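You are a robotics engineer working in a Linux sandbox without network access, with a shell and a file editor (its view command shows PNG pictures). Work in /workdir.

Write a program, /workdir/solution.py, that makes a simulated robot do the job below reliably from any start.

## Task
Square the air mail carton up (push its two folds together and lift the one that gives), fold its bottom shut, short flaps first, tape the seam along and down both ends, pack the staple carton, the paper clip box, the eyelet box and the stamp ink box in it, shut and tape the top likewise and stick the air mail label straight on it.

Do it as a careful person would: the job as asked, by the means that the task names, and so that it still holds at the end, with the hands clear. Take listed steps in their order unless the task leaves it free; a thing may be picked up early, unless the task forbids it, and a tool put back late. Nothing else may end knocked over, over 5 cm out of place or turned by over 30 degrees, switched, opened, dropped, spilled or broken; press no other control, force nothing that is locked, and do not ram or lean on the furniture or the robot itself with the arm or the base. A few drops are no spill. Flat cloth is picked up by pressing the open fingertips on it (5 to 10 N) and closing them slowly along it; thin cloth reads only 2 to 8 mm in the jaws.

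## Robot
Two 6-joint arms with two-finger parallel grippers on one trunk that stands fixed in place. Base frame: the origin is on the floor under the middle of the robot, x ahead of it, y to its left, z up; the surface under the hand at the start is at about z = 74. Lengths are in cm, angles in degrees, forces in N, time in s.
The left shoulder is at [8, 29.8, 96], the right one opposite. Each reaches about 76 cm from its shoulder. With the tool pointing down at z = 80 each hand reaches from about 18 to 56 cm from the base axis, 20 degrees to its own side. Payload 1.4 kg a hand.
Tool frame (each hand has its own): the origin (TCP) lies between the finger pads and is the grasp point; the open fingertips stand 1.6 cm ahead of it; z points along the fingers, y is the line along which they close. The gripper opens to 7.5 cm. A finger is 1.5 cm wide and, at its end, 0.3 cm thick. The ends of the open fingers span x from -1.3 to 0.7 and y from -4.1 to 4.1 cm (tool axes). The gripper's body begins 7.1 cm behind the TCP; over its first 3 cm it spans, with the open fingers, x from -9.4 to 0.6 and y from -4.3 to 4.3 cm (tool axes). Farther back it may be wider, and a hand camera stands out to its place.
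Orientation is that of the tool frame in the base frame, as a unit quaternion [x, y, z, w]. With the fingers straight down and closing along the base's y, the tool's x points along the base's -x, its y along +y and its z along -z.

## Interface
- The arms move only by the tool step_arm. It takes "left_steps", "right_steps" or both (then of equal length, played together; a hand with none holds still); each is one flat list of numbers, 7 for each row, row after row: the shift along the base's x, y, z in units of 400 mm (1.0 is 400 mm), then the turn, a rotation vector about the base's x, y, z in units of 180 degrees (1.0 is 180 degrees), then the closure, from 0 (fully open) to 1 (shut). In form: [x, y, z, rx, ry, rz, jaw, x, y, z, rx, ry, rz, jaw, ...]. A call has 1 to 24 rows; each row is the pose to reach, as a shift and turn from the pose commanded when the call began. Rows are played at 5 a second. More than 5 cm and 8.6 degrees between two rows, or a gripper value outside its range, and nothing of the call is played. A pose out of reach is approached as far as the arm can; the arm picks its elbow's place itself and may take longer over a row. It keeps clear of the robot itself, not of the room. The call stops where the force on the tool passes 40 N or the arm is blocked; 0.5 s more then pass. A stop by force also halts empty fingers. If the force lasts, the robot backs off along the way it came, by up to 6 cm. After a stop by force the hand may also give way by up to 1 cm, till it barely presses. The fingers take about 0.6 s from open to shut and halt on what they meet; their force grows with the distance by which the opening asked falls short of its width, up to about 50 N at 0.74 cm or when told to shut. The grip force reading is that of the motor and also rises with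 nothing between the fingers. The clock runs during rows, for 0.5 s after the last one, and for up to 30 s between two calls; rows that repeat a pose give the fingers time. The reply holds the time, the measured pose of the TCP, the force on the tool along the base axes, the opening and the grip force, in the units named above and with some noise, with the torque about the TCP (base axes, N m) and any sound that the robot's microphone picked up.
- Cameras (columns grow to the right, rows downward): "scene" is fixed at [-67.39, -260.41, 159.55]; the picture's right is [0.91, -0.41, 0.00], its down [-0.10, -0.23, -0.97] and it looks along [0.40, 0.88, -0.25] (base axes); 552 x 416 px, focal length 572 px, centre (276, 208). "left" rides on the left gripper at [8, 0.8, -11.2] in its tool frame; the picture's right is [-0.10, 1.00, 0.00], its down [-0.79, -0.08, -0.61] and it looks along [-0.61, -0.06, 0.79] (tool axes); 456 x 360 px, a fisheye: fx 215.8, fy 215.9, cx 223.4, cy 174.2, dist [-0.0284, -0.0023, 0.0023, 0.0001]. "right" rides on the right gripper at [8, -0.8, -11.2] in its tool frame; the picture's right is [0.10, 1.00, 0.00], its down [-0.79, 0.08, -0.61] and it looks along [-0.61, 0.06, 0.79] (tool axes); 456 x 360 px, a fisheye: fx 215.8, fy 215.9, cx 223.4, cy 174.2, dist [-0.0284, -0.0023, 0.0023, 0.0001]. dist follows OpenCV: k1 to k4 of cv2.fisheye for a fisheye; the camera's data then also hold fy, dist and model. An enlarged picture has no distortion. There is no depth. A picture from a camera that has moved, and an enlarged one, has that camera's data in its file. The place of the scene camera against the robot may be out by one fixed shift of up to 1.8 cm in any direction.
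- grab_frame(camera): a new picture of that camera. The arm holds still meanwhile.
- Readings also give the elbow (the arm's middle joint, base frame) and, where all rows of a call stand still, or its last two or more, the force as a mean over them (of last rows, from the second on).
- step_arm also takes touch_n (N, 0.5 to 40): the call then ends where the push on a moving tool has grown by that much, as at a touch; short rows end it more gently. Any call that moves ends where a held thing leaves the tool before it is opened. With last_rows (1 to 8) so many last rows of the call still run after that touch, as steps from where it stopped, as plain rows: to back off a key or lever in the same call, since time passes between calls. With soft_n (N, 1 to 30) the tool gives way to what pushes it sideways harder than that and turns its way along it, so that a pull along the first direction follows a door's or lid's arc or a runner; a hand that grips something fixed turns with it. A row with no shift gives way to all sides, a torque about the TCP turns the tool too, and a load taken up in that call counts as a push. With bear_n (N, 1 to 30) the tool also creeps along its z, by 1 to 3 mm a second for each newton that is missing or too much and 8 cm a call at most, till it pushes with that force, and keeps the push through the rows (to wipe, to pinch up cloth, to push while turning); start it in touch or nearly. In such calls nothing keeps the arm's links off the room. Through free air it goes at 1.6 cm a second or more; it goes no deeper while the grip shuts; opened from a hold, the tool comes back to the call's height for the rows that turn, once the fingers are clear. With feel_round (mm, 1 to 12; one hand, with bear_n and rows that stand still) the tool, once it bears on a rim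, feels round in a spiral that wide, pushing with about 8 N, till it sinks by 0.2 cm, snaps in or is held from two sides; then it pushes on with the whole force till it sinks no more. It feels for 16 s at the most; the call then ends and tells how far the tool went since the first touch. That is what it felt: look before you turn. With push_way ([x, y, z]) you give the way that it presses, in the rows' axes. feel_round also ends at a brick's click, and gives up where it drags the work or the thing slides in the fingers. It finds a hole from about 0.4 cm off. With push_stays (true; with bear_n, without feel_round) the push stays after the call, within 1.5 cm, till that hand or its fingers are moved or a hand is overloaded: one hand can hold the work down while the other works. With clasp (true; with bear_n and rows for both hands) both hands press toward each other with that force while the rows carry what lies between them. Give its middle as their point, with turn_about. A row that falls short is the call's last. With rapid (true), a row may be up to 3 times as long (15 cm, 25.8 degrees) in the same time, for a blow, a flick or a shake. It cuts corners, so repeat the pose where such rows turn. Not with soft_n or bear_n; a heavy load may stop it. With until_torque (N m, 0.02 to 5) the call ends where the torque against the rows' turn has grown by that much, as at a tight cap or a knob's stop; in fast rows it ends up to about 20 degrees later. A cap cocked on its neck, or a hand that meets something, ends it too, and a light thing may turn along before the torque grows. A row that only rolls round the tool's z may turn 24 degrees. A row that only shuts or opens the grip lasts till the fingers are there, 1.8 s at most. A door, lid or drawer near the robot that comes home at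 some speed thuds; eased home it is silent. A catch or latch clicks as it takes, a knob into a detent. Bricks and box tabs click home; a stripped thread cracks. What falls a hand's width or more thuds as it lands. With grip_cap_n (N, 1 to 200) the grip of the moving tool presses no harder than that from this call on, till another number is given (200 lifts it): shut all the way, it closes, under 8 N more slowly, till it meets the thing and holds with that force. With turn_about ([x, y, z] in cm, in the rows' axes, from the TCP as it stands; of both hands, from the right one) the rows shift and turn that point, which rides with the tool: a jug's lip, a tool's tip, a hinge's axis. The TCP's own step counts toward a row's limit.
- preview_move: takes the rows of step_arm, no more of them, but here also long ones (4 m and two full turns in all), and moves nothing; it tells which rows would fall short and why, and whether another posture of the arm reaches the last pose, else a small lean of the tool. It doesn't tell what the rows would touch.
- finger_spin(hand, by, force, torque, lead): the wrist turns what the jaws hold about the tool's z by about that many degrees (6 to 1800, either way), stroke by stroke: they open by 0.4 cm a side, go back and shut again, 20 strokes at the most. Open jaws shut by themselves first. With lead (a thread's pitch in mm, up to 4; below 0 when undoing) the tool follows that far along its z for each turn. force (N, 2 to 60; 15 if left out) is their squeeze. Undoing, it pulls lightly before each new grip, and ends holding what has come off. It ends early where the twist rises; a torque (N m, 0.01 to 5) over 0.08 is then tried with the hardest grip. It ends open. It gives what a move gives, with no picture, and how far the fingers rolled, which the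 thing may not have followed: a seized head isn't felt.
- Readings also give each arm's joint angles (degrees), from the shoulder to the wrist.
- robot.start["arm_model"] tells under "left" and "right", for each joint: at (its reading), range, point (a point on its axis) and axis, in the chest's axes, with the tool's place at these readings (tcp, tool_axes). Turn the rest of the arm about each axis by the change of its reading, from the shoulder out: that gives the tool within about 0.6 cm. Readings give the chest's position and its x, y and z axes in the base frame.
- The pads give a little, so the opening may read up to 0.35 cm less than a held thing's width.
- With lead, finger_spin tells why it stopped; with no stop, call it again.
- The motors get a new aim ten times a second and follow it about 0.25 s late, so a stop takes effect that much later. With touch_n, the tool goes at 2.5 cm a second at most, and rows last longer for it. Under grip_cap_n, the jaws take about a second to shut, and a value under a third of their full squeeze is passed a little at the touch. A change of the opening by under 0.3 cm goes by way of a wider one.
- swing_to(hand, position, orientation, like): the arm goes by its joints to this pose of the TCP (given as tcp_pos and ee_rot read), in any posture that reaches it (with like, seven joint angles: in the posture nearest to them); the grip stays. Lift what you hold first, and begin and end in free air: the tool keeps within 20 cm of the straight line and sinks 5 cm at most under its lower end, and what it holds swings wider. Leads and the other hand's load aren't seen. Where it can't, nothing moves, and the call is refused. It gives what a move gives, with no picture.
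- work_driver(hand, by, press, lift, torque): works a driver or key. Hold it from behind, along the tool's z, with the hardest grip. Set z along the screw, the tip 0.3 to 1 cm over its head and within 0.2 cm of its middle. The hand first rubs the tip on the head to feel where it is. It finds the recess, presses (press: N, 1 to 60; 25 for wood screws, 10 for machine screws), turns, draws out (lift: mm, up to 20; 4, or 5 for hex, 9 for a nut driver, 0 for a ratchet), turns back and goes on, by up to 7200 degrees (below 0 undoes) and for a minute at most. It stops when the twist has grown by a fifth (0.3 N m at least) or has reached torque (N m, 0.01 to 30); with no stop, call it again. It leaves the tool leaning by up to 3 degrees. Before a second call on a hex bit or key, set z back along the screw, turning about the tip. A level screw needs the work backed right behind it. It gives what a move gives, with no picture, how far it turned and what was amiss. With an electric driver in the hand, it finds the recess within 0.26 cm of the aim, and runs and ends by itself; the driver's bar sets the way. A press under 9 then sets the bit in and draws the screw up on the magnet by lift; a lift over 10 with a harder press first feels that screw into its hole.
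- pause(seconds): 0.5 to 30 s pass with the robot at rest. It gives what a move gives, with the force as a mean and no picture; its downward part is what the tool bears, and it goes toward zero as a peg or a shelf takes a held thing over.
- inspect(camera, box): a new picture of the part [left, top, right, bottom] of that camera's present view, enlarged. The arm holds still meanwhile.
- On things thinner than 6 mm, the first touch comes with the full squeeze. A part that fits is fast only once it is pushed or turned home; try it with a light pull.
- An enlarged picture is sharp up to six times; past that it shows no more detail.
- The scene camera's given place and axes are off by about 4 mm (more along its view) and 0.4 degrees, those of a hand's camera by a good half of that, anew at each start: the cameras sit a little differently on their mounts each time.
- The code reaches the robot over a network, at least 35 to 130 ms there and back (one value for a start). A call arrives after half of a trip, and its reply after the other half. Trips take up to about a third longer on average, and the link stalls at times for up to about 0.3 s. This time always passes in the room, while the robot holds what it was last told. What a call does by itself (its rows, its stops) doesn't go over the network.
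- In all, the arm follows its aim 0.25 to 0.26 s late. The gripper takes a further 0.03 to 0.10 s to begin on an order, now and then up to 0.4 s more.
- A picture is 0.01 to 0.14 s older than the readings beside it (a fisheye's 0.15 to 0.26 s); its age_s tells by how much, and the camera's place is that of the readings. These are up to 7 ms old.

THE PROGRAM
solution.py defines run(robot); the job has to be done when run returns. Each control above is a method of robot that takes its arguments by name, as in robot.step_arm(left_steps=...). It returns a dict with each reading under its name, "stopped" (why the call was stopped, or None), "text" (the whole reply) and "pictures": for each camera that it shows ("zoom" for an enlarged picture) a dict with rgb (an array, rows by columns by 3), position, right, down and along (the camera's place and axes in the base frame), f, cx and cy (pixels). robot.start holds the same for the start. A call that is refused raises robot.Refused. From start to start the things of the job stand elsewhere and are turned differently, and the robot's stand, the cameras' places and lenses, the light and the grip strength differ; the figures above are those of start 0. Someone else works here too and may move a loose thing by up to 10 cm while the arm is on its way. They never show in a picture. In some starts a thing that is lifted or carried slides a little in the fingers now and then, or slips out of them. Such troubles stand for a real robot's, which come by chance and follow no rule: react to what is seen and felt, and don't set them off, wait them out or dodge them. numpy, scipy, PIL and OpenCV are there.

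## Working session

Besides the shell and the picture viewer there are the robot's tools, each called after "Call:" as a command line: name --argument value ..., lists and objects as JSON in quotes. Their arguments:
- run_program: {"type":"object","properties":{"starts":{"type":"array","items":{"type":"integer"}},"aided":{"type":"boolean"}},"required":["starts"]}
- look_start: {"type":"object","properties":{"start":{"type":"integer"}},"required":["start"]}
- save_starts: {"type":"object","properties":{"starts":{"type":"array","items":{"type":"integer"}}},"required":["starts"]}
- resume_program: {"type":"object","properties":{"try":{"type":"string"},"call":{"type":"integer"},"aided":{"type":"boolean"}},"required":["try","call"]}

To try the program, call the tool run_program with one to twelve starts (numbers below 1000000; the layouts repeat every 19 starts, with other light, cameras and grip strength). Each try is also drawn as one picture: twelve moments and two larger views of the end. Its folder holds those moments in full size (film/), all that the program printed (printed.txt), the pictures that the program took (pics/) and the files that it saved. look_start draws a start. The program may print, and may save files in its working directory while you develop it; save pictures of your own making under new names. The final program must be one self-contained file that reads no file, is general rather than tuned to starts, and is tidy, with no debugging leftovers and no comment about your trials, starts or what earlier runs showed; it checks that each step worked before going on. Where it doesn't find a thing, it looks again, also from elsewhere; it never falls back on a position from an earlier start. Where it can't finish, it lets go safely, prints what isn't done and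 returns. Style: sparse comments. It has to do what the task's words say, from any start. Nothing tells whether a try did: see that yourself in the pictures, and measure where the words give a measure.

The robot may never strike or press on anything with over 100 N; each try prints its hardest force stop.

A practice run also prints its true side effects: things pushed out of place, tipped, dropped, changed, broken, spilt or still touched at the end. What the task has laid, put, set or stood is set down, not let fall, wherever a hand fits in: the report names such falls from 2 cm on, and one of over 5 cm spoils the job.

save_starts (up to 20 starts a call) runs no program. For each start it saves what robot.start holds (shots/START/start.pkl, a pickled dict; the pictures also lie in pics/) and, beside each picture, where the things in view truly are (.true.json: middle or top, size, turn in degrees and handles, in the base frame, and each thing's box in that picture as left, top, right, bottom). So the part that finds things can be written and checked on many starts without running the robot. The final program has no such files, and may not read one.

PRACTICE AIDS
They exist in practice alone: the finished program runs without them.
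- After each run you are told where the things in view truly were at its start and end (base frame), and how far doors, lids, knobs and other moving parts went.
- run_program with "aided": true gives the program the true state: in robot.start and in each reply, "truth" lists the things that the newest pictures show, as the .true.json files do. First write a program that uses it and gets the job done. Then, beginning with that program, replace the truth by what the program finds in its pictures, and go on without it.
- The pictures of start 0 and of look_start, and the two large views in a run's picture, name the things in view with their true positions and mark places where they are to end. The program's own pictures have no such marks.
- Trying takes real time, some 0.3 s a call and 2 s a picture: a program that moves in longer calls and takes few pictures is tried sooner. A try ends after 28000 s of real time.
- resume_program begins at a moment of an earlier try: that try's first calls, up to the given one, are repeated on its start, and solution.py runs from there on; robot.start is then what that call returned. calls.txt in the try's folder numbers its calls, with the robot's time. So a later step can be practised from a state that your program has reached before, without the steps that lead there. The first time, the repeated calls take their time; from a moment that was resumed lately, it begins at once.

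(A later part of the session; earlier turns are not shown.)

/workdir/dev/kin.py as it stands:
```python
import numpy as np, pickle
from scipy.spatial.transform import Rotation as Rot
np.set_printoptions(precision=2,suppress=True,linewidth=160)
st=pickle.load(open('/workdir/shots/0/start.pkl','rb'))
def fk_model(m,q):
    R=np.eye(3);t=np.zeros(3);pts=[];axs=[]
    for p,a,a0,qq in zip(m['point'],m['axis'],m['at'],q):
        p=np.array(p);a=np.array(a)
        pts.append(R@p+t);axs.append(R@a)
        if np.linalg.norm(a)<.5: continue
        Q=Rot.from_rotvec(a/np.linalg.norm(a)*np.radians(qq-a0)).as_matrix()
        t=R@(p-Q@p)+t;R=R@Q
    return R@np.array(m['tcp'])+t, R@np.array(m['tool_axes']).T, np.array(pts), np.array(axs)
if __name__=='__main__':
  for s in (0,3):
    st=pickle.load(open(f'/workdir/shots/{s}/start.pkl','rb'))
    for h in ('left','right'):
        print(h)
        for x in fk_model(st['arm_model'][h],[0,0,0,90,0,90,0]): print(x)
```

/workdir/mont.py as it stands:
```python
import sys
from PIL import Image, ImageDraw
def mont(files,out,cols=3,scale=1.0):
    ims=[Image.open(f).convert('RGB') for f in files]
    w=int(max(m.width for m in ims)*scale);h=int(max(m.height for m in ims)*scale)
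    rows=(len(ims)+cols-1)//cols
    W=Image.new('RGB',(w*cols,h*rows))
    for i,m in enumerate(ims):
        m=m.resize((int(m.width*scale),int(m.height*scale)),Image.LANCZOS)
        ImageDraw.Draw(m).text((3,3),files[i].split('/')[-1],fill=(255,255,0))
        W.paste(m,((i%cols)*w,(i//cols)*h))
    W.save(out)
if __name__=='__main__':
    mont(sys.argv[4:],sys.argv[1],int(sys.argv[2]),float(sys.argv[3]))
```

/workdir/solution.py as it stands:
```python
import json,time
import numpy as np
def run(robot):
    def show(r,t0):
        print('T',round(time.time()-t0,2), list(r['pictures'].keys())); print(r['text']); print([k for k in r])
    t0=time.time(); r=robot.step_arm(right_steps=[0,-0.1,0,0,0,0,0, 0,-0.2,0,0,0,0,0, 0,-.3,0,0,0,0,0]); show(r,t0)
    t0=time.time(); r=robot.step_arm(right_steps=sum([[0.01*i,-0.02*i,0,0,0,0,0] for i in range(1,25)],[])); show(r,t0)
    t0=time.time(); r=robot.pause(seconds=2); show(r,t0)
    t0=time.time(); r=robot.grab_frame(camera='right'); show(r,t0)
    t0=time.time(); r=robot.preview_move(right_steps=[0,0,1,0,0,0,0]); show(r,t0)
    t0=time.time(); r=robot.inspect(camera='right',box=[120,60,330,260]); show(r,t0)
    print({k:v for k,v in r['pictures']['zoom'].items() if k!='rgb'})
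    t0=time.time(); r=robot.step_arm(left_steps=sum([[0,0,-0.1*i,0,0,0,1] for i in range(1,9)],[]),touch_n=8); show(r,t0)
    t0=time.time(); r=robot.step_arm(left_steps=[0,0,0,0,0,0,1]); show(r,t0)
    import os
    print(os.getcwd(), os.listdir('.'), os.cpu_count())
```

```bash
cd /workdir; mkdir -p src; cat > src/a_core.py <<'E'
"""Erect, tape, pack, shut and label an air mail carton with two arms."""
import cv2
import numpy as np
from scipy.optimize import least_squares
from scipy.spatial.transform import Rotation

X, Y, Z = np.eye(3)
HANDS = ("left", "right")
SIDE = {"left": 1.0, "right": -1.0}
TABLE = 74.0


class Failed(Exception):
    """A step that did not work and cannot be mended."""


def vec(*a):
    return np.array(a, float)


def unit(v):
    v = np.asarray(v, float)
    return v / np.linalg.norm(v)


def rot(axis, degrees):
    return Rotation.from_rotvec(unit(axis) * np.radians(degrees)).as_matrix()


def rotvec(R):
    return Rotation.from_matrix(R).as_rotvec(degrees=True)


def wrap(angle, period=360.0):
    return (angle + period / 2) % period - period / 2


def heading(v):
    return np.degrees(np.arctan2(v[1], v[0]))


def flat(degrees):
    return vec(np.cos(np.radians(degrees)), np.sin(np.radians(degrees)), 0)


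def frame(z, x):
    """Axes with z as given and x as near as possible to the given one."""
    z = unit(z)
    x = unit(x - z * np.dot(x, z))
    return np.column_stack([x, np.cross(z, x), z])


def down(yaw=0.0, lean=0.0):
    """Fingers down with the camera behind them; a lean lifts the tips toward the yaw."""
    return rot(Z, yaw) @ rot(Y, -lean) @ frame(-Z, -X)


class Pose:
    """A rigid placement: position p and axes R."""

    def __init__(self, p=(0, 0, 0), R=np.eye(3)):
        self.p, self.R = np.array(p, float), np.array(R, float)

    def __matmul__(self, other):
        if isinstance(other, Pose):
            return Pose(self.p + self.R @ other.p, self.R @ other.R)
        return self.p + np.asarray(other, float) @ self.R.T

    def inv(self):
        return Pose(-self.R.T @ self.p, self.R.T)

    def shifted(self, d):
        return Pose(self.p + d, self.R)

    def turned(self, axis, degrees, about=None):
        Q = rot(axis, degrees)
        about = self.p if about is None else np.asarray(about, float)
        return Pose(about + Q @ (self.p - about), Q @ self.R)

    def toward(self, other, t):
        turn = Rotation.from_rotvec(t * rotvec(other.R @ self.R.T), degrees=True)
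        return Pose(self.p + t * (other.p - self.p), turn.as_matrix() @ self.R)

    def gap(self, other):
        return np.linalg.norm(other.p - self.p), np.linalg.norm(rotvec(other.R @ self.R.T))


# ---------------------------------------------------------------- arm model

UPPER, FORE, FORE_BEND = 26.4, np.hypot(24.5, 6.0), np.degrees(np.arctan2(6.0, 24.5))
LIMITS = np.array([[-148, 148], [-88, 118], [2, 175], [-88, 88], [2, 178], [-118, 118]], float)


def joints(hand, pose):
    """The six joint angles for a tool pose, and the arm's spare length."""
    x, _, z = pose.R.T
    wrist = pose.p - 16.63 * z - 4.4 * x - vec(6, 30 * SIDE[hand], 96)
    q1 = heading(wrist)
    out, side = flat(q1), flat(q1 + 90)
    pitch = np.degrees(np.arctan2(-z[2], z @ out))
    swing = np.degrees(np.arcsin(np.clip(z @ side, -1, 1)))
    r = wrist @ out - 2 - 7.4 * np.cos(np.radians(pitch))
    h = wrist[2] + 7.4 * np.sin(np.radians(pitch))
    d = np.hypot(r, h)
    bend = np.degrees(np.arccos(np.clip((d * d - UPPER ** 2 - FORE ** 2) / (2 * UPPER * FORE), -1, 1)))
    q2 = np.degrees(np.arctan2(r, h) - np.arctan2(FORE * np.sin(np.radians(bend)),
                                                  UPPER + FORE * np.cos(np.radians(bend))))
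    q3 = bend + FORE_BEND
    q4 = wrap(pitch - (q2 + q3 - 90))
    rest = rot(Z, q1) @ rot(Y, pitch) @ rot(Z, swing) @ frame(X, -Z)
    roll = heading(rest.T @ x)
    return vec(q1, q2, q3, q4, 90 + swing, roll), UPPER + FORE - d


def margin(hand, pose):
    """How many degrees the pose keeps from the nearest joint stop or from full stretch."""
    q, spare = joints(hand, pose)
    room = np.minimum(q - LIMITS[:, 0], LIMITS[:, 1] - q)
    room[4] -= 12
    return min(room.min(), 8 * spare)


class Arms:
    """Moves both arms and keeps track of what they were told."""

    def __init__(self, robot):
        self.robot = robot
        self.last = robot.start
        self.aim = {h: self.pose(h) for h in HANDS}
        self.jaw = {h: 0.0 for h in HANDS}

    def pose(self, hand):
        return Pose(self.last[hand + "_tcp_pos"], Rotation.from_quat(self.last[hand + "_ee_rot"]).as_matrix())

    def force(self, hand):
        return np.array(self.last.get(hand + "_mean force", self.last[hand + "_force"]))

    def width(self, hand):
        return self.last[hand + "_gripper_width"]

    def wait(self, seconds=0.5):
        self.last = self.robot.pause(seconds=seconds)

    def play(self, rows, **options):
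        """Play rows {hand: [(pose, jaw), ...]}; returns why they were stopped, or None."""
        count = len(next(iter(rows.values())))
        calls = -(-count // 24)
        size = -(-count // calls)
        for first in range(0, count, size):
            part = {h: r[first:first + size] for h, r in rows.items()}
            steps = {}
            for h, r in part.items():
                a = self.aim[h]
                steps[h + "_steps"] = [float(v) for pose, jaw in r for v in
                                       (*(pose.p - a.p) / 40, *rotvec(pose.R @ a.R.T) / 180, jaw)]
            self.last = self.robot.step_arm(**steps, **options)
            why = self.last["stopped"]
            for h, r in part.items():
                if why:
                    self.aim[h], self.jaw[h] = self._got_to(h, r)
                else:
                    self.aim[h], self.jaw[h] = r[-1]
            if why:
                return why
        return None

    def _got_to(self, hand, rows):
        here = self.pose(hand)
        poses = [self.aim[hand]] + [pose for pose, _ in rows]
        tried = [(a.toward(b, t), jaw) for a, (b, jaw) in zip(poses, rows) for t in np.linspace(0, 1, 21)]
        return min(tried, key=lambda c: np.dot(c[0].gap(here), (1.0, 0.2)))

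    def move(self, left=None, right=None, speed=20.0, spin=40.0, jaw=None, hold=0, **options):
        """Move through one pose or a list of poses a hand, at cm/s and degrees/s."""
        paths = {h: p if isinstance(p, list) else [p] for h, p in zip(HANDS, (left, right)) if p is not None}
        jaws = {h: self.jaw[h] if jaw is None else jaw.get(h, self.jaw[h]) if isinstance(jaw, dict) else jaw
                for h in paths}
        legs = max(len(p) for p in paths.values())
        paths = {h: [self.aim[h]] + p + p[-1:] * (legs - len(p)) for h, p in paths.items()}
        times = [max(max(d / speed, a / spin, 1e-6) for d, a in (p[i].gap(p[i + 1]) for p in paths.values()))
                 for i in range(legs)]
        ends = np.concatenate([[0], np.cumsum(times)])
        marks = [0.0]
        for end in ends[1:]:
            if end - marks[-1] > 0.12 or end == ends[-1]:
                marks += list(np.linspace(marks[-1], end, int(np.ceil((end - marks[-1]) * 5 - 1e-6)) + 1)[1:])
        marks = marks[1:] or [ends[-1]]
        rows = {h: [] for h in paths}
        for t in marks + marks[-1:] * hold:
            i = min(np.searchsorted(ends, t - 1e-9) - 1, legs - 1) if t > 1e-9 else 0
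            for h, p in paths.items():
                rows[h].append((p[i].toward(p[i + 1], min((t - ends[i]) / times[i], 1.0)), jaws[h]))
        return self.play(rows, **options)

    def go(self, hand, path, **options):
        return self.move(**{hand: path}, **options)

    def grip(self, hand, jaw, **options):
        self.go(hand, self.aim[hand], jaw=jaw, **options)
        return self.width(hand)
E
cat > src/z_dev.py <<'E'


# ---------------------------------------------------------------- development aids
import os, pickle, time, json
np.set_printoptions(precision=2, suppress=True, linewidth=200)
LOG = open("log.txt", "a", buffering=1)
T0 = time.time()
START = int(os.getcwd().split("start")[-1].split("_")[0]) if "start" in os.getcwd() else -1


def log(*a):
    print(*[round(float(x), 2) if isinstance(x, (float, np.floating)) else x for x in a], file=LOG)


class Spy:
    def __init__(self, robot):
        self.r, self.start, self.Refused, self.n, self.truth, self.t = robot, robot.start, robot.Refused, 0, {}, 0
        self.note(robot.start)

    def note(self, r):
        if r.get("truth"):
            self.truth = {t["name"].replace("air mail carton ", ""): t for t in r["truth"]}
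        self.t = r.get("time_s", self.t)

    def __getattr__(self, name):
        f = getattr(self.r, name)

        def call(**k):
            self.n += 1
            r = f(**k)
            self.note(r)
            if r.get("stopped"):
                log("   [%d %s] STOP %s" % (self.n, name, str(r["stopped"])[:150]))
            for line in r["text"].split("\n"):
                if not line.startswith(("left_", "right_", "time_s", "chest", "left joints", "right joints", "taken", "stopped")) and "times; it has" not in line:
                    log("   [%d %s] %s" % (self.n, name, line[:250]))
            return r
        return call


def state(A, tag="", hands=HANDS):
    s = "[%d] t=%.0f w=%.0f %s" % (A.robot.n, A.robot.t, time.time() - T0, tag)
    for h in hands:
        p = A.pose(h)
        s += " | %s p%s e%s r%s F%s w%.2f" % (h[0], p.p, p.p - A.aim[h].p, np.round(rotvec(p.R @ A.aim[h].R.T), 1), np.round(A.force(h), 1), A.width(h))
    log(s)


def angles(A):
    T = A.robot.truth
    log("     ", " ".join("%s=%.0f" % ("".join(w[:2] for w in n.split()), t["now"]) for n, t in sorted(T.items()) if "now" in t),
        "| inside", T.get("inside", {}).get("top"), T.get("inside", {}).get("yaw"), "| carton", [T.get("air mail carton", {}).get(k) for k in ("centre", "yaw", "tilt")])


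def snap(A, camera="scene", at=None, size=40, name=None):
    if at is None:
        r = A.robot.grab_frame(camera=camera)
        pic = r["pictures"][camera]
    else:
        c = SCENE[0]
        d = np.array(at) - c["position"]
        z = d @ c["along"]
        u, v, s = c["cx"] + c["f"] * (d @ c["right"]) / z, c["cy"] + c["f"] * (d @ c["down"]) / z, c["f"] * size / z / 2
        box = [int(max(u - s, 0)), int(max(v - .75 * s, 0)), int(min(u + s, 552)), int(min(v + .75 * s, 416))]
        pic = A.robot.inspect(camera="scene", box=box)["pictures"]["zoom"]
    if name:
        cv2.imwrite("s_%03d_%s.png" % (A.robot.n, name), pic["rgb"][:, :, ::-1])
    return pic


SCENE = [None]


def begin(robot):
    spy = Spy(robot)
    A = Arms(spy)
    SCENE[0] = (robot.start.get("pictures") or {}).get("scene") or pickle.load(open("/workdir/shots/%d/start.pkl" % (START % 19), "rb"))["pictures"]["scene"]
    for h in HANDS:
        A.jaw[h] = 0.0 if A.width(h) > 7.3 else 1.0
    return A
E
cat > mk.sh <<'E'
#!/bin/bash
# usage: mk.sh exp.py  -> solution.py = src/[a-y]*.py + dev aids + experiment
cd /workdir; cat src/[a-y]*.py src/z_dev.py "$1" > solution.py; python3 -m py_compile solution.py && echo built
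E
chmod +x mk.sh
python3 - <<'E'
import sys; sys.path.insert(0,'/workdir/src'); sys.path.insert(0,'/workdir/dev')
from a_core import *
import kin
rng=np.random.default_rng(0)
for h in HANDS:
    for i in range(3):
        q=[rng.uniform(-60,60),rng.uniform(0,60),0,rng.uniform(40,140),rng.uniform(-60,80),rng.uniform(30,150),rng.uniform(-100,100)]
        p,R,_,_=kin.fk_model(kin.st['arm_model'][h],q)
        print(h,np.array(q),joints(h,Pose(p+96*Z,R)))
E
cat > dev/e1.py <<'E'
def run(robot):
    A = begin(robot)
    import tools_truth
E
cat > dev/e1.py <<'E'
def run(robot):
    A = begin(robot)
    g = vec(39.9,-21.6,76.9)
    def view(campos, target, yaw, name, half=70):
        # put the camera's "clear" ray (25 deg above axis) on the target
        d = unit(target - campos)
        lean = np.degrees(np.arctan2(np.hypot(d[0], d[1]), -d[2]))
        R = down(yaw, lean - 15)
        P = Pose(campos - R @ vec(8, -.8, -11.2), R)
        log(name, margin("right", P), P.p)
        A.move(right=P, hold=1); state(A, name)
        pic = snap(A, "right", name=name)
        r = A.robot.inspect(camera="right", box=[223-half*4//3, 92-half, 223+half*4//3, 92+half])["pictures"]["zoom"]
        cv2.imwrite("s_%03d_%sz.png" % (A.robot.n, name), r["rgb"][:, :, ::-1])
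        pickle.dump((r, A.robot.truth), open("v_%s.pkl" % name, "wb"))
    if START == 4:
        view(vec(39,-21,112), g, 0, "top", 90)
        view(vec(48,-18,99), vec(51,-18,77), 0, "head", 70)
        view(vec(34,-22,99), vec(36,-22,77), 0, "mid", 70)
        view(vec(48,-36,98), vec(51,-18,77), 80, "fromright", 60)
        A.move(right=Pose((40,-15,100), down()))
        view(vec(40,-2,98), vec(50,-18,77), -55, "fromleft", 60)
    else:
        for i in range(6):
            A.move(right=A.aim["right"].shifted(-5*Y), speed=2); state(A)
E
./mk.sh dev/e1.py
```

```text
left [ 16.44  16.19   0.    44.1  -57.69 127.59  82.55] (array([-16.46,  16.15,  44.16, -57.74, 127.59, -82.53]), np.float64(1.8047096393658393))
left [ 12.8   43.77   0.    94.36  70.91 127.9  -99.45] (array([-12.8 ,  43.76,  94.35,  70.92, 127.9 ,  99.45]), np.float64(12.242176459310173))
left [ 42.89   2.02   0.   112.97 -35.41 133.58   8.29] (array([-42.9 ,   1.99, 113.  , -35.43, 133.59,  -8.29]), np.float64(18.16624412294822))
right [-24.03  25.36   0.    42.83 -42.6  110.47  29.44] (array([-24.03,  25.41,  42.75, -42.56,  69.52,  29.44]), np.float64(1.6420419132627444))
right [ 13.85  23.02   0.   139.72  77.32 112.27  30.09] (array([ 13.85,  23.02, 139.73,  77.31,  67.73,  30.09]), np.float64(28.151552967947914))
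right [ 22.61  23.34   0.    53.51  41.01  93.04 -37.95] (array([ 22.62,  23.36,  53.48,  41.01,  86.94, -37.95]), np.float64(3.0683426846285045))
built
```

Call:
run_program --starts '[4,23]' --aided true

```text
start 4: the program ran to its end; ended at 14 s after 16 calls; force stops 0; side effects: none; picture: runs/004_start4/film.png
truly, at the start (base frame, cm): staple carton middle [28.8, 49.4, 75.5], turned -51.0 degrees; air mail carton inside top [35.5, 17.0, 81.3], turned -90.0 degrees; paper clip box middle [38.0, 52.9, 75.2], turned 113.0 degrees; eyelet box middle [51.8, 34.5, 75.4], turned 41.0 degrees; stamp ink box middle [52.1, 46.6, 75.7], turned -137.0 degrees; air mail label middle [53.5, -35.0, 81.5], turned -90.0 degrees; air mail carton back bottom flap middle [31.4, 3.0, 75.1], turned to 0.0 degrees (shut 90.0, open 0.0); air mail carton right bottom flap middle [31.8, -0.5, 74.4], turned to -0.0 degrees (shut 90.0, open 0.0); air mail carton back wall middle [40.0, 3.0, 75.1], turned to 178.0 degrees (shut 90.0, open 0.0); air mail carton front bottom flap middle [31.4, 17.0, 74.2], turned to 0.0 degrees (shut 90.0, open 0.0); air mail carton right wall middle [40.0, -0.5, 74.4], turned to 2.0 degrees (shut 90.0, open 0.0); air mail carton left bottom flap middle [31.8, 20.5, 74.8], turned to 0.0 degrees (shut 90.0, open 0.0); air mail carton left wall middle [40.0, 20.5, 74.8], turned to 2.0 degrees (shut 90.0, open 0.0); air mail carton back top flap middle [48.6, 3.0, 75.1], turned to 0.0 degrees (shut 90.0, open 0.0); air mail carton front top flap middle [48.6, 17.0, 74.2], turned to 0.0 degrees (shut 90.0, open 0.0); air mail carton left top flap middle [48.2, 20.5, 74.8], turned to 0.0 degrees (shut 90.0, open 0.0)
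truly, at the end (base frame, cm): staple carton middle [28.8, 49.4, 75.5], turned -51.0 degrees; air mail carton inside top [35.5, 17.0, 81.3], turned -90.0 degrees; paper clip box middle [38.0, 52.9, 75.2], turned 113.0 degrees; eyelet box middle [51.8, 34.5, 75.4], turned 41.0 degrees; stamp ink box middle [52.1, 46.6, 75.7], turned -137.0 degrees; air mail label middle [53.5, -35.0, 81.5], turned -90.0 degrees; air mail carton back wall middle [40.0, 3.0, 75.1], turned to 178.0 degrees (shut 90.0, open 0.0); air mail carton right wall middle [40.0, -0.5, 74.4], turned to 2.0 degrees (shut 90.0, open 0.0); air mail carton back bottom flap middle [31.4, 3.0, 75.1], turned to 0.0 degrees (shut 90.0, open 0.0); air mail carton right bottom flap middle [31.8, -0.5, 74.4], turned to -0.0 degrees (shut 90.0, open 0.0); air mail carton back top flap middle [48.6, 3.0, 75.1], turned to 0.0 degrees (shut 90.0, open 0.0); air mail carton front bottom flap middle [31.4, 17.0, 74.2], turned to 0.0 degrees (shut 90.0, open 0.0); air mail carton left wall middle [40.0, 20.5, 74.8], turned to 2.0 degrees (shut 90.0, open 0.0); air mail carton front top flap middle [48.6, 17.0, 74.2], turned to 0.0 degrees (shut 90.0, open 0.0); air mail carton left bottom flap middle [31.8, 20.5, 74.8], turned to 0.0 degrees (shut 90.0, open 0.0); air mail carton left top flap middle [48.2, 20.5, 74.8], turned to 0.0 degrees (shut 90.0, open 0.0)
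truly, parts that move: air mail carton back bottom flap turns from 90 (shut) to 0 (open) degrees: 0 at the start, 0 to 0 on the way, 0 at the end; air mail carton right bottom flap turns from 90 (shut) to 0 (open) degrees: -0 at the start, -0 to -0 on the way, -0 at the end; air mail carton back wall turns from 90 (shut) to 0 (open) degrees: 178 at the start, 178 to 178 on the way, 178 at the end; air mail carton front bottom flap turns from 90 (shut) to 0 (open) degrees: 0 at the start, 0 to 0 on the way, 0 at the end; air mail carton right wall turns from 90 (shut) to 0 (open) degrees: 2 at the start, 2 to 2 on the way, 2 at the end; air mail carton left bottom flap turns from 90 (shut) to 0 (open) degrees: 0 at the start, 0 to 0 on the way, 0 at the end; air mail carton left wall turns from 90 (shut) to 0 (open) degrees: 2 at the start, 2 to 2 on the way, 2 at the end; air mail carton back top flap turns from 90 (shut) to 0 (open) degrees: 0 at the start, 0 to 0 on the way, 0 at the end

start 23: the program ran to its end; ended at 19 s after 6 calls; force stops 0; side effects: none; picture: runs/004_start23/film.png
truly, at the start (base frame, cm): staple carton middle [28.8, 49.4, 75.5], turned -51.0 degrees; air mail carton inside top [35.5, 17.0, 81.3], turned -90.0 degrees; paper clip box middle [38.0, 52.9, 75.2], turned 113.0 degrees; eyelet box middle [51.8, 34.5, 75.4], turned 41.0 degrees; stamp ink box middle [52.1, 46.6, 75.7], turned -137.0 degrees; air mail label middle [53.5, -35.0, 81.5], turned -90.0 degrees; air mail carton back bottom flap middle [31.4, 3.0, 75.1], turned to 0.0 degrees (shut 90.0, open 0.0); air mail carton right bottom flap middle [31.8, -0.5, 74.4], turned to -0.0 degrees (shut 90.0, open 0.0); air mail carton back wall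 middle [40.0, 3.0, 75.1], turned to 178.0 degrees (shut 90.0, open 0.0); air mail carton left bottom flap middle [31.8, 20.5, 74.8], turned to 0.0 degrees (shut 90.0, open 0.0); air mail carton right wall middle [40.0, -0.5, 74.4], turned to 2.0 degrees (shut 90.0, open 0.0); air mail carton front bottom flap middle [31.4, 17.0, 74.2], turned to 0.0 degrees (shut 90.0, open 0.0); air mail carton left wall middle [40.0, 20.5, 74.8], turned to 2.0 degrees (shut 90.0, open 0.0); air mail carton back top flap middle [48.6, 3.0, 75.1], turned to 0.0 degrees (shut 90.0, open 0.0); air mail carton front top flap middle [48.6, 17.0, 74.2], turned to 0.0 degrees (shut 90.0, open 0.0); air mail carton left top flap middle [48.2, 20.5, 74.8], turned to 0.0 degrees (shut 90.0, open 0.0)
truly, at the end (base frame, cm): staple carton middle [28.8, 49.4, 75.5], turned -51.0 degrees; air mail carton inside top [35.5, 17.0, 81.3], turned -90.0 degrees; paper clip box middle [38.0, 52.9, 75.2], turned 113.0 degrees; eyelet box middle [51.8, 34.5, 75.4], turned 41.0 degrees; stamp ink box middle [52.1, 46.6, 75.7], turned -137.0 degrees; air mail label middle [53.5, -35.0, 81.5], turned -90.0 degrees; air mail carton left bottom flap middle [31.8, 20.5, 74.8], turned to 0.0 degrees (shut 90.0, open 0.0); blue tape gun middle [39.9, -21.6, 76.9], turned 10.0 degrees; air mail carton front bottom flap middle [31.4, 17.0, 74.2], turned to 0.0 degrees (shut 90.0, open 0.0); air mail carton left wall middle [40.0, 20.5, 74.8], turned to 2.0 degrees (shut 90.0, open 0.0); air mail carton right bottom flap middle [31.8, -0.5, 74.4], turned to -0.0 degrees (shut 90.0, open 0.0); air mail carton left top flap middle [48.2, 20.5, 74.8], turned to 0.0 degrees (shut 90.0, open 0.0); air mail carton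 right wall middle [40.0, -0.5, 74.4], turned to 2.0 degrees (shut 90.0, open 0.0); air mail carton back bottom flap middle [31.4, 3.0, 75.1], turned to 0.0 degrees (shut 90.0, open 0.0); label feeder middle [56.1, -35.0, 77.7], turned -90.0 degrees; air mail carton back wall middle [40.0, 3.0, 75.1], turned to 178.0 degrees (shut 90.0, open 0.0)
truly, parts that move: air mail carton back bottom flap turns from 90 (shut) to 0 (open) degrees: 0 at the start, 0 to 0 on the way, 0 at the end; air mail carton right bottom flap turns from 90 (shut) to 0 (open) degrees: -0 at the start, -0 to -0 on the way, -0 at the end; air mail carton back wall turns from 90 (shut) to 0 (open) degrees: 178 at the start, 178 to 178 on the way, 178 at the end; air mail carton left bottom flap turns from 90 (shut) to 0 (open) degrees: 0 at the start, 0 to 0 on the way, 0 at the end; air mail carton right wall turns from 90 (shut) to 0 (open) degrees: 2 at the start, 2 to 2 on the way, 2 at the end; air mail carton front bottom flap turns from 90 (shut) to 0 (open) degrees: 0 at the start, 0 to 0 on the way, 0 at the end; air mail carton left wall turns from 90 (shut) to 0 (open) degrees: 2 at the start, 2 to 2 on the way, 2 at the end; air mail carton back top flap turns from 90 (shut) to 0 (open) degrees: 0 at the start, 0 to 0 on the way, 0 at the end
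```

```bash
cd /workdir; ls runs; cat runs/004*/log.txt runs/005*/log.txt; ls -l --time-style=full-iso runs/00[45]*/{solution.py,log.txt}; python3 mont.py pics/m.png 3 1.2 runs/004*/s_*z.png
```

```text
002_start4
003_start4
004_start23
004_start4
[1] t=3 w=3  | l p[24.41 30.9  95.44] e[ 0.   -0.01  0.  ] r[0. 0. 0.] F[ 0.1 -0.6 -0.2] w7.50 | r p[26.92 -0.15 95.45] e[-0.06  0.1  -0.21] r[-0.7  0.3 -0.1] F[ 1.6  1.4 -0.3] w7.50
[2] t=6 w=6  | l p[24.41 30.9  95.44] e[ 0.   -0.01  0.  ] r[0. 0. 0.] F[-0.2  0.4  0. ] w7.50 | r p[27.   -5.13 95.52] e[ 0.02  0.12 -0.14] r[-0.7  0.3 -0.1] F[0.7 0.9 0.8] w7.50
[3] t=10 w=10  | l p[24.41 30.9  95.44] e[ 0.   -0.01  0.  ] r[0. 0. 0.] F[ 0.3  0.6 -0.2] w7.50 | r p[ 26.94 -10.16  95.58] e[-0.04  0.09 -0.08] r[-0.7  0.2 -0.1] F[0.6 1.8 1.3] w7.50
[4] t=13 w=14  | l p[24.41 30.9  95.44] e[ 0.   -0.01  0.  ] r[0. 0. 0.] F[0.  0.2 0.3] w7.50 | r p[ 26.98 -15.27  95.55] e[ 0.   -0.02 -0.11] r[-0.8  0.2 -0.1] F[2.1 0.8 0.8] w7.50
[5] t=16 w=18  | l p[24.41 30.9  95.44] e[ 0.   -0.01  0.  ] r[0. 0. 0.] F[ 0.3  0.9 -0.6] w7.50 | r p[ 27.05 -20.2   95.68] e[0.07 0.05 0.02] r[-0.7  0.1 -0.1] F[0.3 0.3 0.7] w7.50
[6] t=19 w=21  | l p[24.41 30.9  95.44] e[ 0.   -0.01  0.  ] r[0. 0. 0.] F[0.3 0.6 0.5] w7.50 | r p[ 26.93 -25.29  95.67] e[-0.05 -0.04  0.01] r[-0.7  0.1 -0.1] F[ 0.5 -0.4  0.6] w7.50
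top -29.83 [ 44.22 -20.2   99.27]
   [1 step_arm] right hand out of reach, approached as far as the arm can: row 4 (row 4: joint 4 at its end (1 is at the shoulder); short by 2.0 cm and 1.0 degrees)
[1] t=2 w=2 top | l p[ 15.82  53.84 100.48] e[0.01 0.01 0.  ] r[-0.   0.1  0. ] F[ 1.1  0.3 -0.8] w7.50 | r p[34.52 -6.11 96.68] e[-9.7  14.09 -2.59] r[-0.4 -8.  -0.1] F[-0.1  0.5  0.1] w7.50
head -44.19 [ 54.53 -17.2   86.88]
[4] t=4 w=6 head | l p[ 15.83  53.83 100.48] e[0.02 0.   0.  ] r[-0.   0.  -0.1] F[ 0.6 -0.3 -0.9] w7.50 | r p[44.71 -2.91 85.47] e[-9.82 14.29 -1.41] r[ 1.1 -8.3 -0.2] F[-3.  -1.7 -0.3] w7.50
mid 17.52 [ 39.98 -21.2   86.6 ]
[7] t=5 w=10 mid | l p[ 15.83  53.83 100.48] e[0.02 0.   0.  ] r[-0.   0.  -0.1] F[0.4 0.  0.2] w7.50 | r p[30.26 -7.68 84.35] e[-9.72 13.52 -2.25] r[-0.3 -7.9  0.3] F[1.  0.7 0. ] w7.50
fromright 23.28 [ 49.31 -23.95  91.44]
[10] t=8 w=16 fromright | l p[ 15.83  53.83 100.48] e[0.02 0.   0.  ] r[-0.   0.  -0.1] F[0.  0.9 0.1] w7.50 | r p[39.15 -9.94 88.77] e[-10.16  14.01  -2.67] r[ 7.4 -0.7  0.1] F[-0.4  0.2 -1.4] w7.50
fromleft 15.21 [ 47.66 -11.54  91.64]
   [14 step_arm] right hand out of reach, approached as far as the arm can: row 9 (row 9: joint 4 at its end (1 is at the shoulder); short by 0.3 cm and 1.0 degrees)
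[14] t=14 w=25 fromleft | l p[ 15.82  53.84 100.48] e[0.01 0.01 0.  ] r[-0.   0.  -0.1] F[-0.5 -0.2  0.8] w7.50 | r p[37.49  2.35 89.81] e[-10.17  13.89  -1.83] r[-5.1 -4.6  1.3] F[-2.4 -3.1 -0.9] w7.50
-rw-r--r-- 1 agent agent  1097 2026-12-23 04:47:36.902055657 +0000 runs/004_start23/log.txt
-rw-r--r-- 1 agent agent 11822 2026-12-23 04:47:14.911757690 +0000 runs/004_start23/solution.py
-rw-r--r-- 1 agent agent  1485 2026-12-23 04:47:42.834055907 +0000 runs/004_start4/log.txt
-rw-r--r-- 1 agent agent 11822 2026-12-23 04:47:16.947670956 +0000 runs/004_start4/solution.pycat: 'runs/005*/log.txt': No such file or directory
```

View /workdir/pics/m.png

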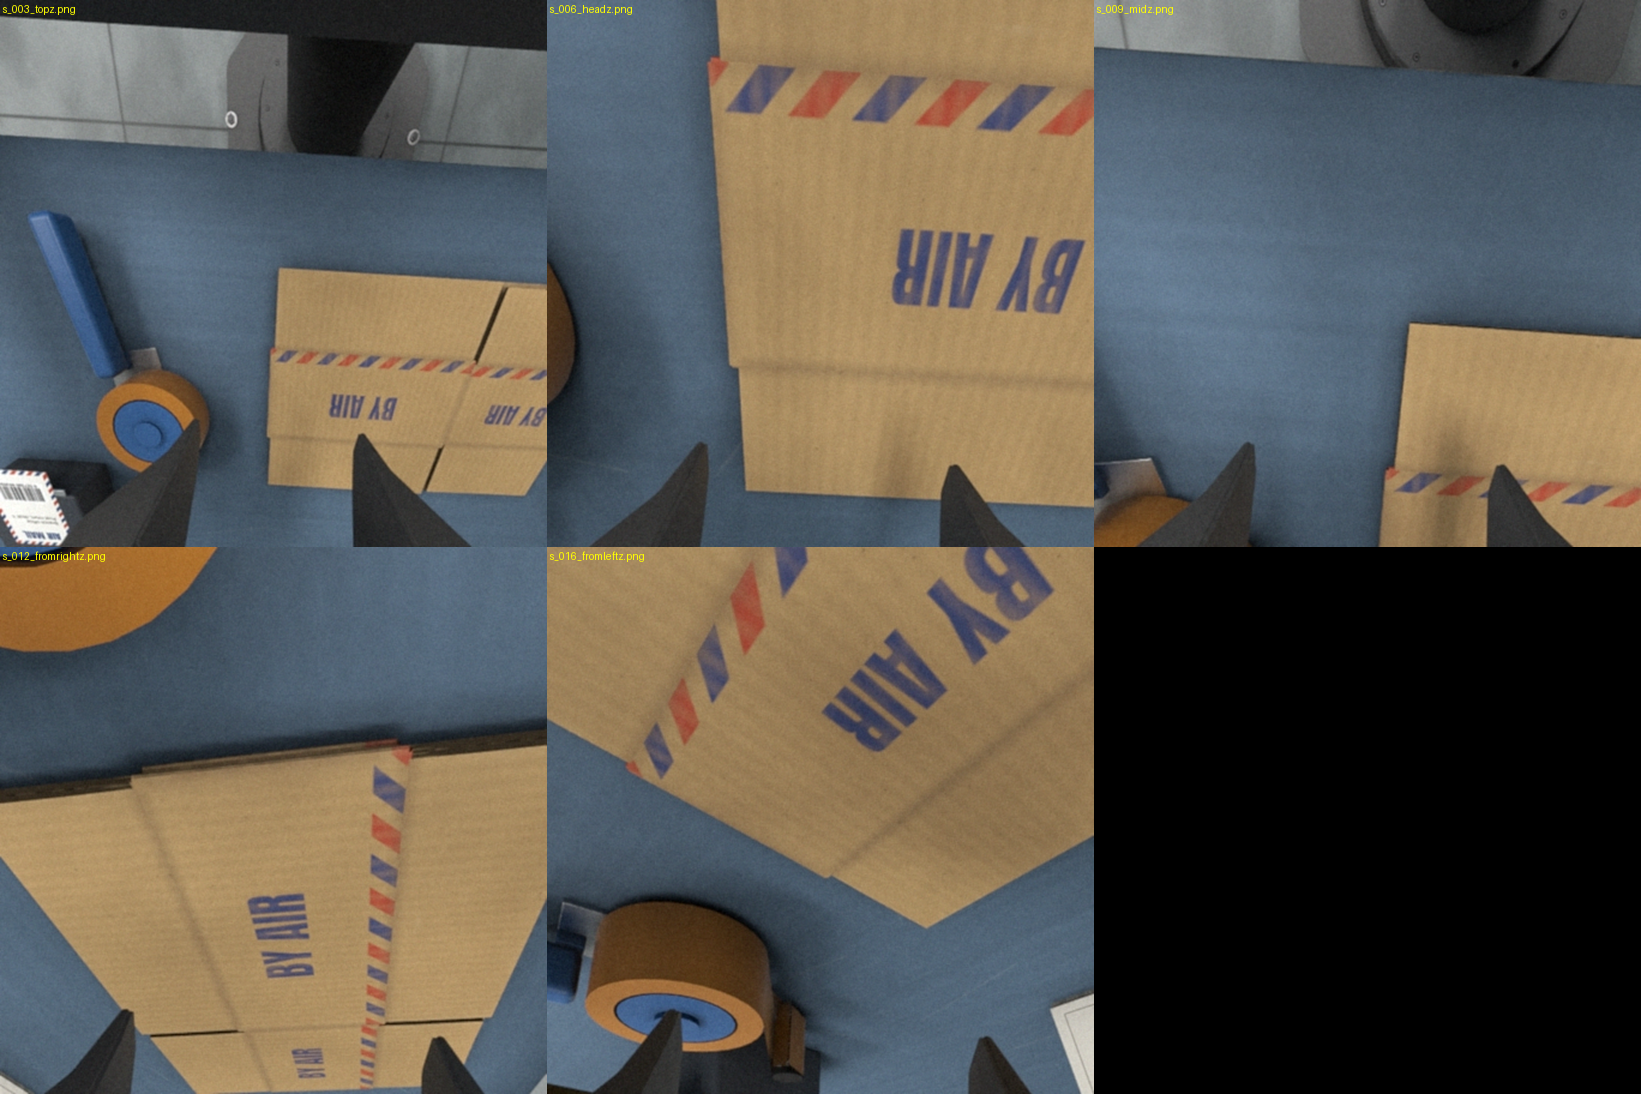

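```bash
cd /workdir; python3 - <<'E'
s=open('src/a_core.py').read()
s=s.replace('''            why = self.last["stopped"]
            for h, r in part.items():
                if why:''','''            short = [h for h in part if any(k.startswith(h + " hand out of reach") for k in self.last)]
            why = self.last["stopped"] or ("out of reach" if short else None)
            for h, r in part.items():
                if h in short:
                    self.aim[h], self.jaw[h] = self.pose(h), r[-1][1]
                elif why:''')
open('src/a_core.py','w').write(s)
E
cat > dev/e2.py <<'E'
def tip(p, R):
    return Pose(np.array(p) - 1.6 * R[:, 2], R)

def run(robot):
    A = begin(robot)
    if START == 4:
        def view(campos, target, name, half=60, off=20):
            d = unit(target - campos)
            lean = np.degrees(np.arctan2(np.hypot(d[0], d[1]), -d[2]))
            R = down(heading(d), lean - off)
            P = Pose(campos - R @ vec(8, -.8, -11.2), R)
            log(name, margin("right", P), P.p)
            if margin("right", P) < 2: return
            A.move(right=P, hold=1); state(A, name, ["right"])
            v = int(174 - 216*np.radians(37.7-off))
            r = A.robot.inspect(camera="right", box=[223-half*4//3, v-half, 223+half*4//3, v+half])["pictures"]["zoom"]
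            cv2.imwrite("s_%03d_%sz.png" % (A.robot.n, name), r["rgb"][:, :, ::-1])
            pickle.dump((r, A.robot.truth), open("v_%s.pkl" % name, "wb"))
        A.move(left=A.aim["left"].shifted(vec(5,0,0)))
        view(vec(36,-22,108), vec(41,-22,77), "top", 90, 5)
        view(vec(48,-18,101), vec(51,-18,77), "head", 55, 0)
        view(vec(34,-22,99), vec(38,-22,77), "mid", 70, 10)
        view(vec(48,-36,98), vec(51,-18,77), "fromright", 45)
        A.move(right=Pose((40,-15,100), down()))
        view(vec(43,-4,97), vec(50,-18,77), "fromleft", 45)
        view(vec(43,0,90), vec(50,-18,77), "fromleftlow", 45, 15)
        # left camera from the side
        A.move(right=Pose((25,-40,98), down()))
        for i,(cp,yaw,lean) in enumerate([(vec(52,2,90),-90,40),(vec(58,-2,92),-105,25)]):
            R = down(yaw, lean); P = Pose(cp - R @ vec(8, .8, -11.2), R); log(margin("left", P))
            if margin("left", P) > 2:
                A.move(left=[Pose((35,20,98),down(-30,10)),P]); 
                r = A.robot.inspect(camera="left", box=[163,45,283,135])["pictures"]["zoom"]
                cv2.imwrite("s_%03d_lz.png" % (A.robot.n), r["rgb"][:, :, ::-1])
    elif START == 42:
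        for jaw in (0, 1):
            for yaw in (0, -45, -90):
                P = Pose((40,-22,92), down(yaw)); A.move(right=P, jaw=jaw, hold=3); state(A)
                pic = snap(A, at=(40,-22,101), size=36, name="g%d_%d" % (jaw, yaw))
                pickle.dump((pic, A.pose("right").p, A.pose("right").R), open("g%d_%d.pkl" % (jaw, yaw), "wb"))
        snap(A, "right", name="shut")
    else:
        RL, RR = down(-60) , down(60)
        RL, RR = rot(X, -10) @ down(0), rot(X, 25) @ down(0)
        A.move(left=tip((40,30,90), RL), right=tip((40,-10,90), RR), jaw=1)
        A.move(left=tip((40,30,77), RL), right=tip((40,-10,77), RR))
        for h in HANDS:
            A.go(h, A.aim[h].shifted(-5*Z), touch_n=4, speed=2.5); state(A, "table", [h])
            A.go(h, A.aim[h].shifted(.15*Z))
        c = vec(40,10,80)
        snap(A, at=c, size=50, name="down"); angles(A)
        A.go("left", A.aim["left"].shifted(-2*Y), speed=2.5); state(A)
        A.go("right", A.aim["right"].shifted(4*Y), speed=2.5, touch_n=5); state(A); angles(A)
        snap(A, at=c, size=50, name="touch"); angles(A)
        p0 = A.aim["right"] @ vec(0,0,1.6)
        hinge = p0 + vec(0, 14.3, 0)
        def at(a, r):
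            return tip(hinge + r*vec(0,-np.cos(np.radians(a)), np.sin(np.radians(a))), rot(X, 25 - a*25/90) @ down(0))
        last = 0
        for a in (10, 25, 50, 90):
            A.go("right", [at(b, 14.3 - min(2.5, b*.04)) for b in np.linspace(last, a, 5)[1:]], speed=5); last = a
            state(A, str(a)); snap(A, at=c, size=50, name="a%d" % a); angles(A)
        P = A.aim["right"]
        for dy in (0, 3, 6):
            A.go("right", P.shifted(vec(0, dy, -dy*.4)), speed=5); state(A); angles(A)
            A.go("right", P.shifted(-5*Y), speed=5); snap(A, at=c, size=50, name="rel%d" % dy); angles(A)
        A.wait(5); angles(A)
E
./mk.sh dev/e2.py
```

```text
built
```

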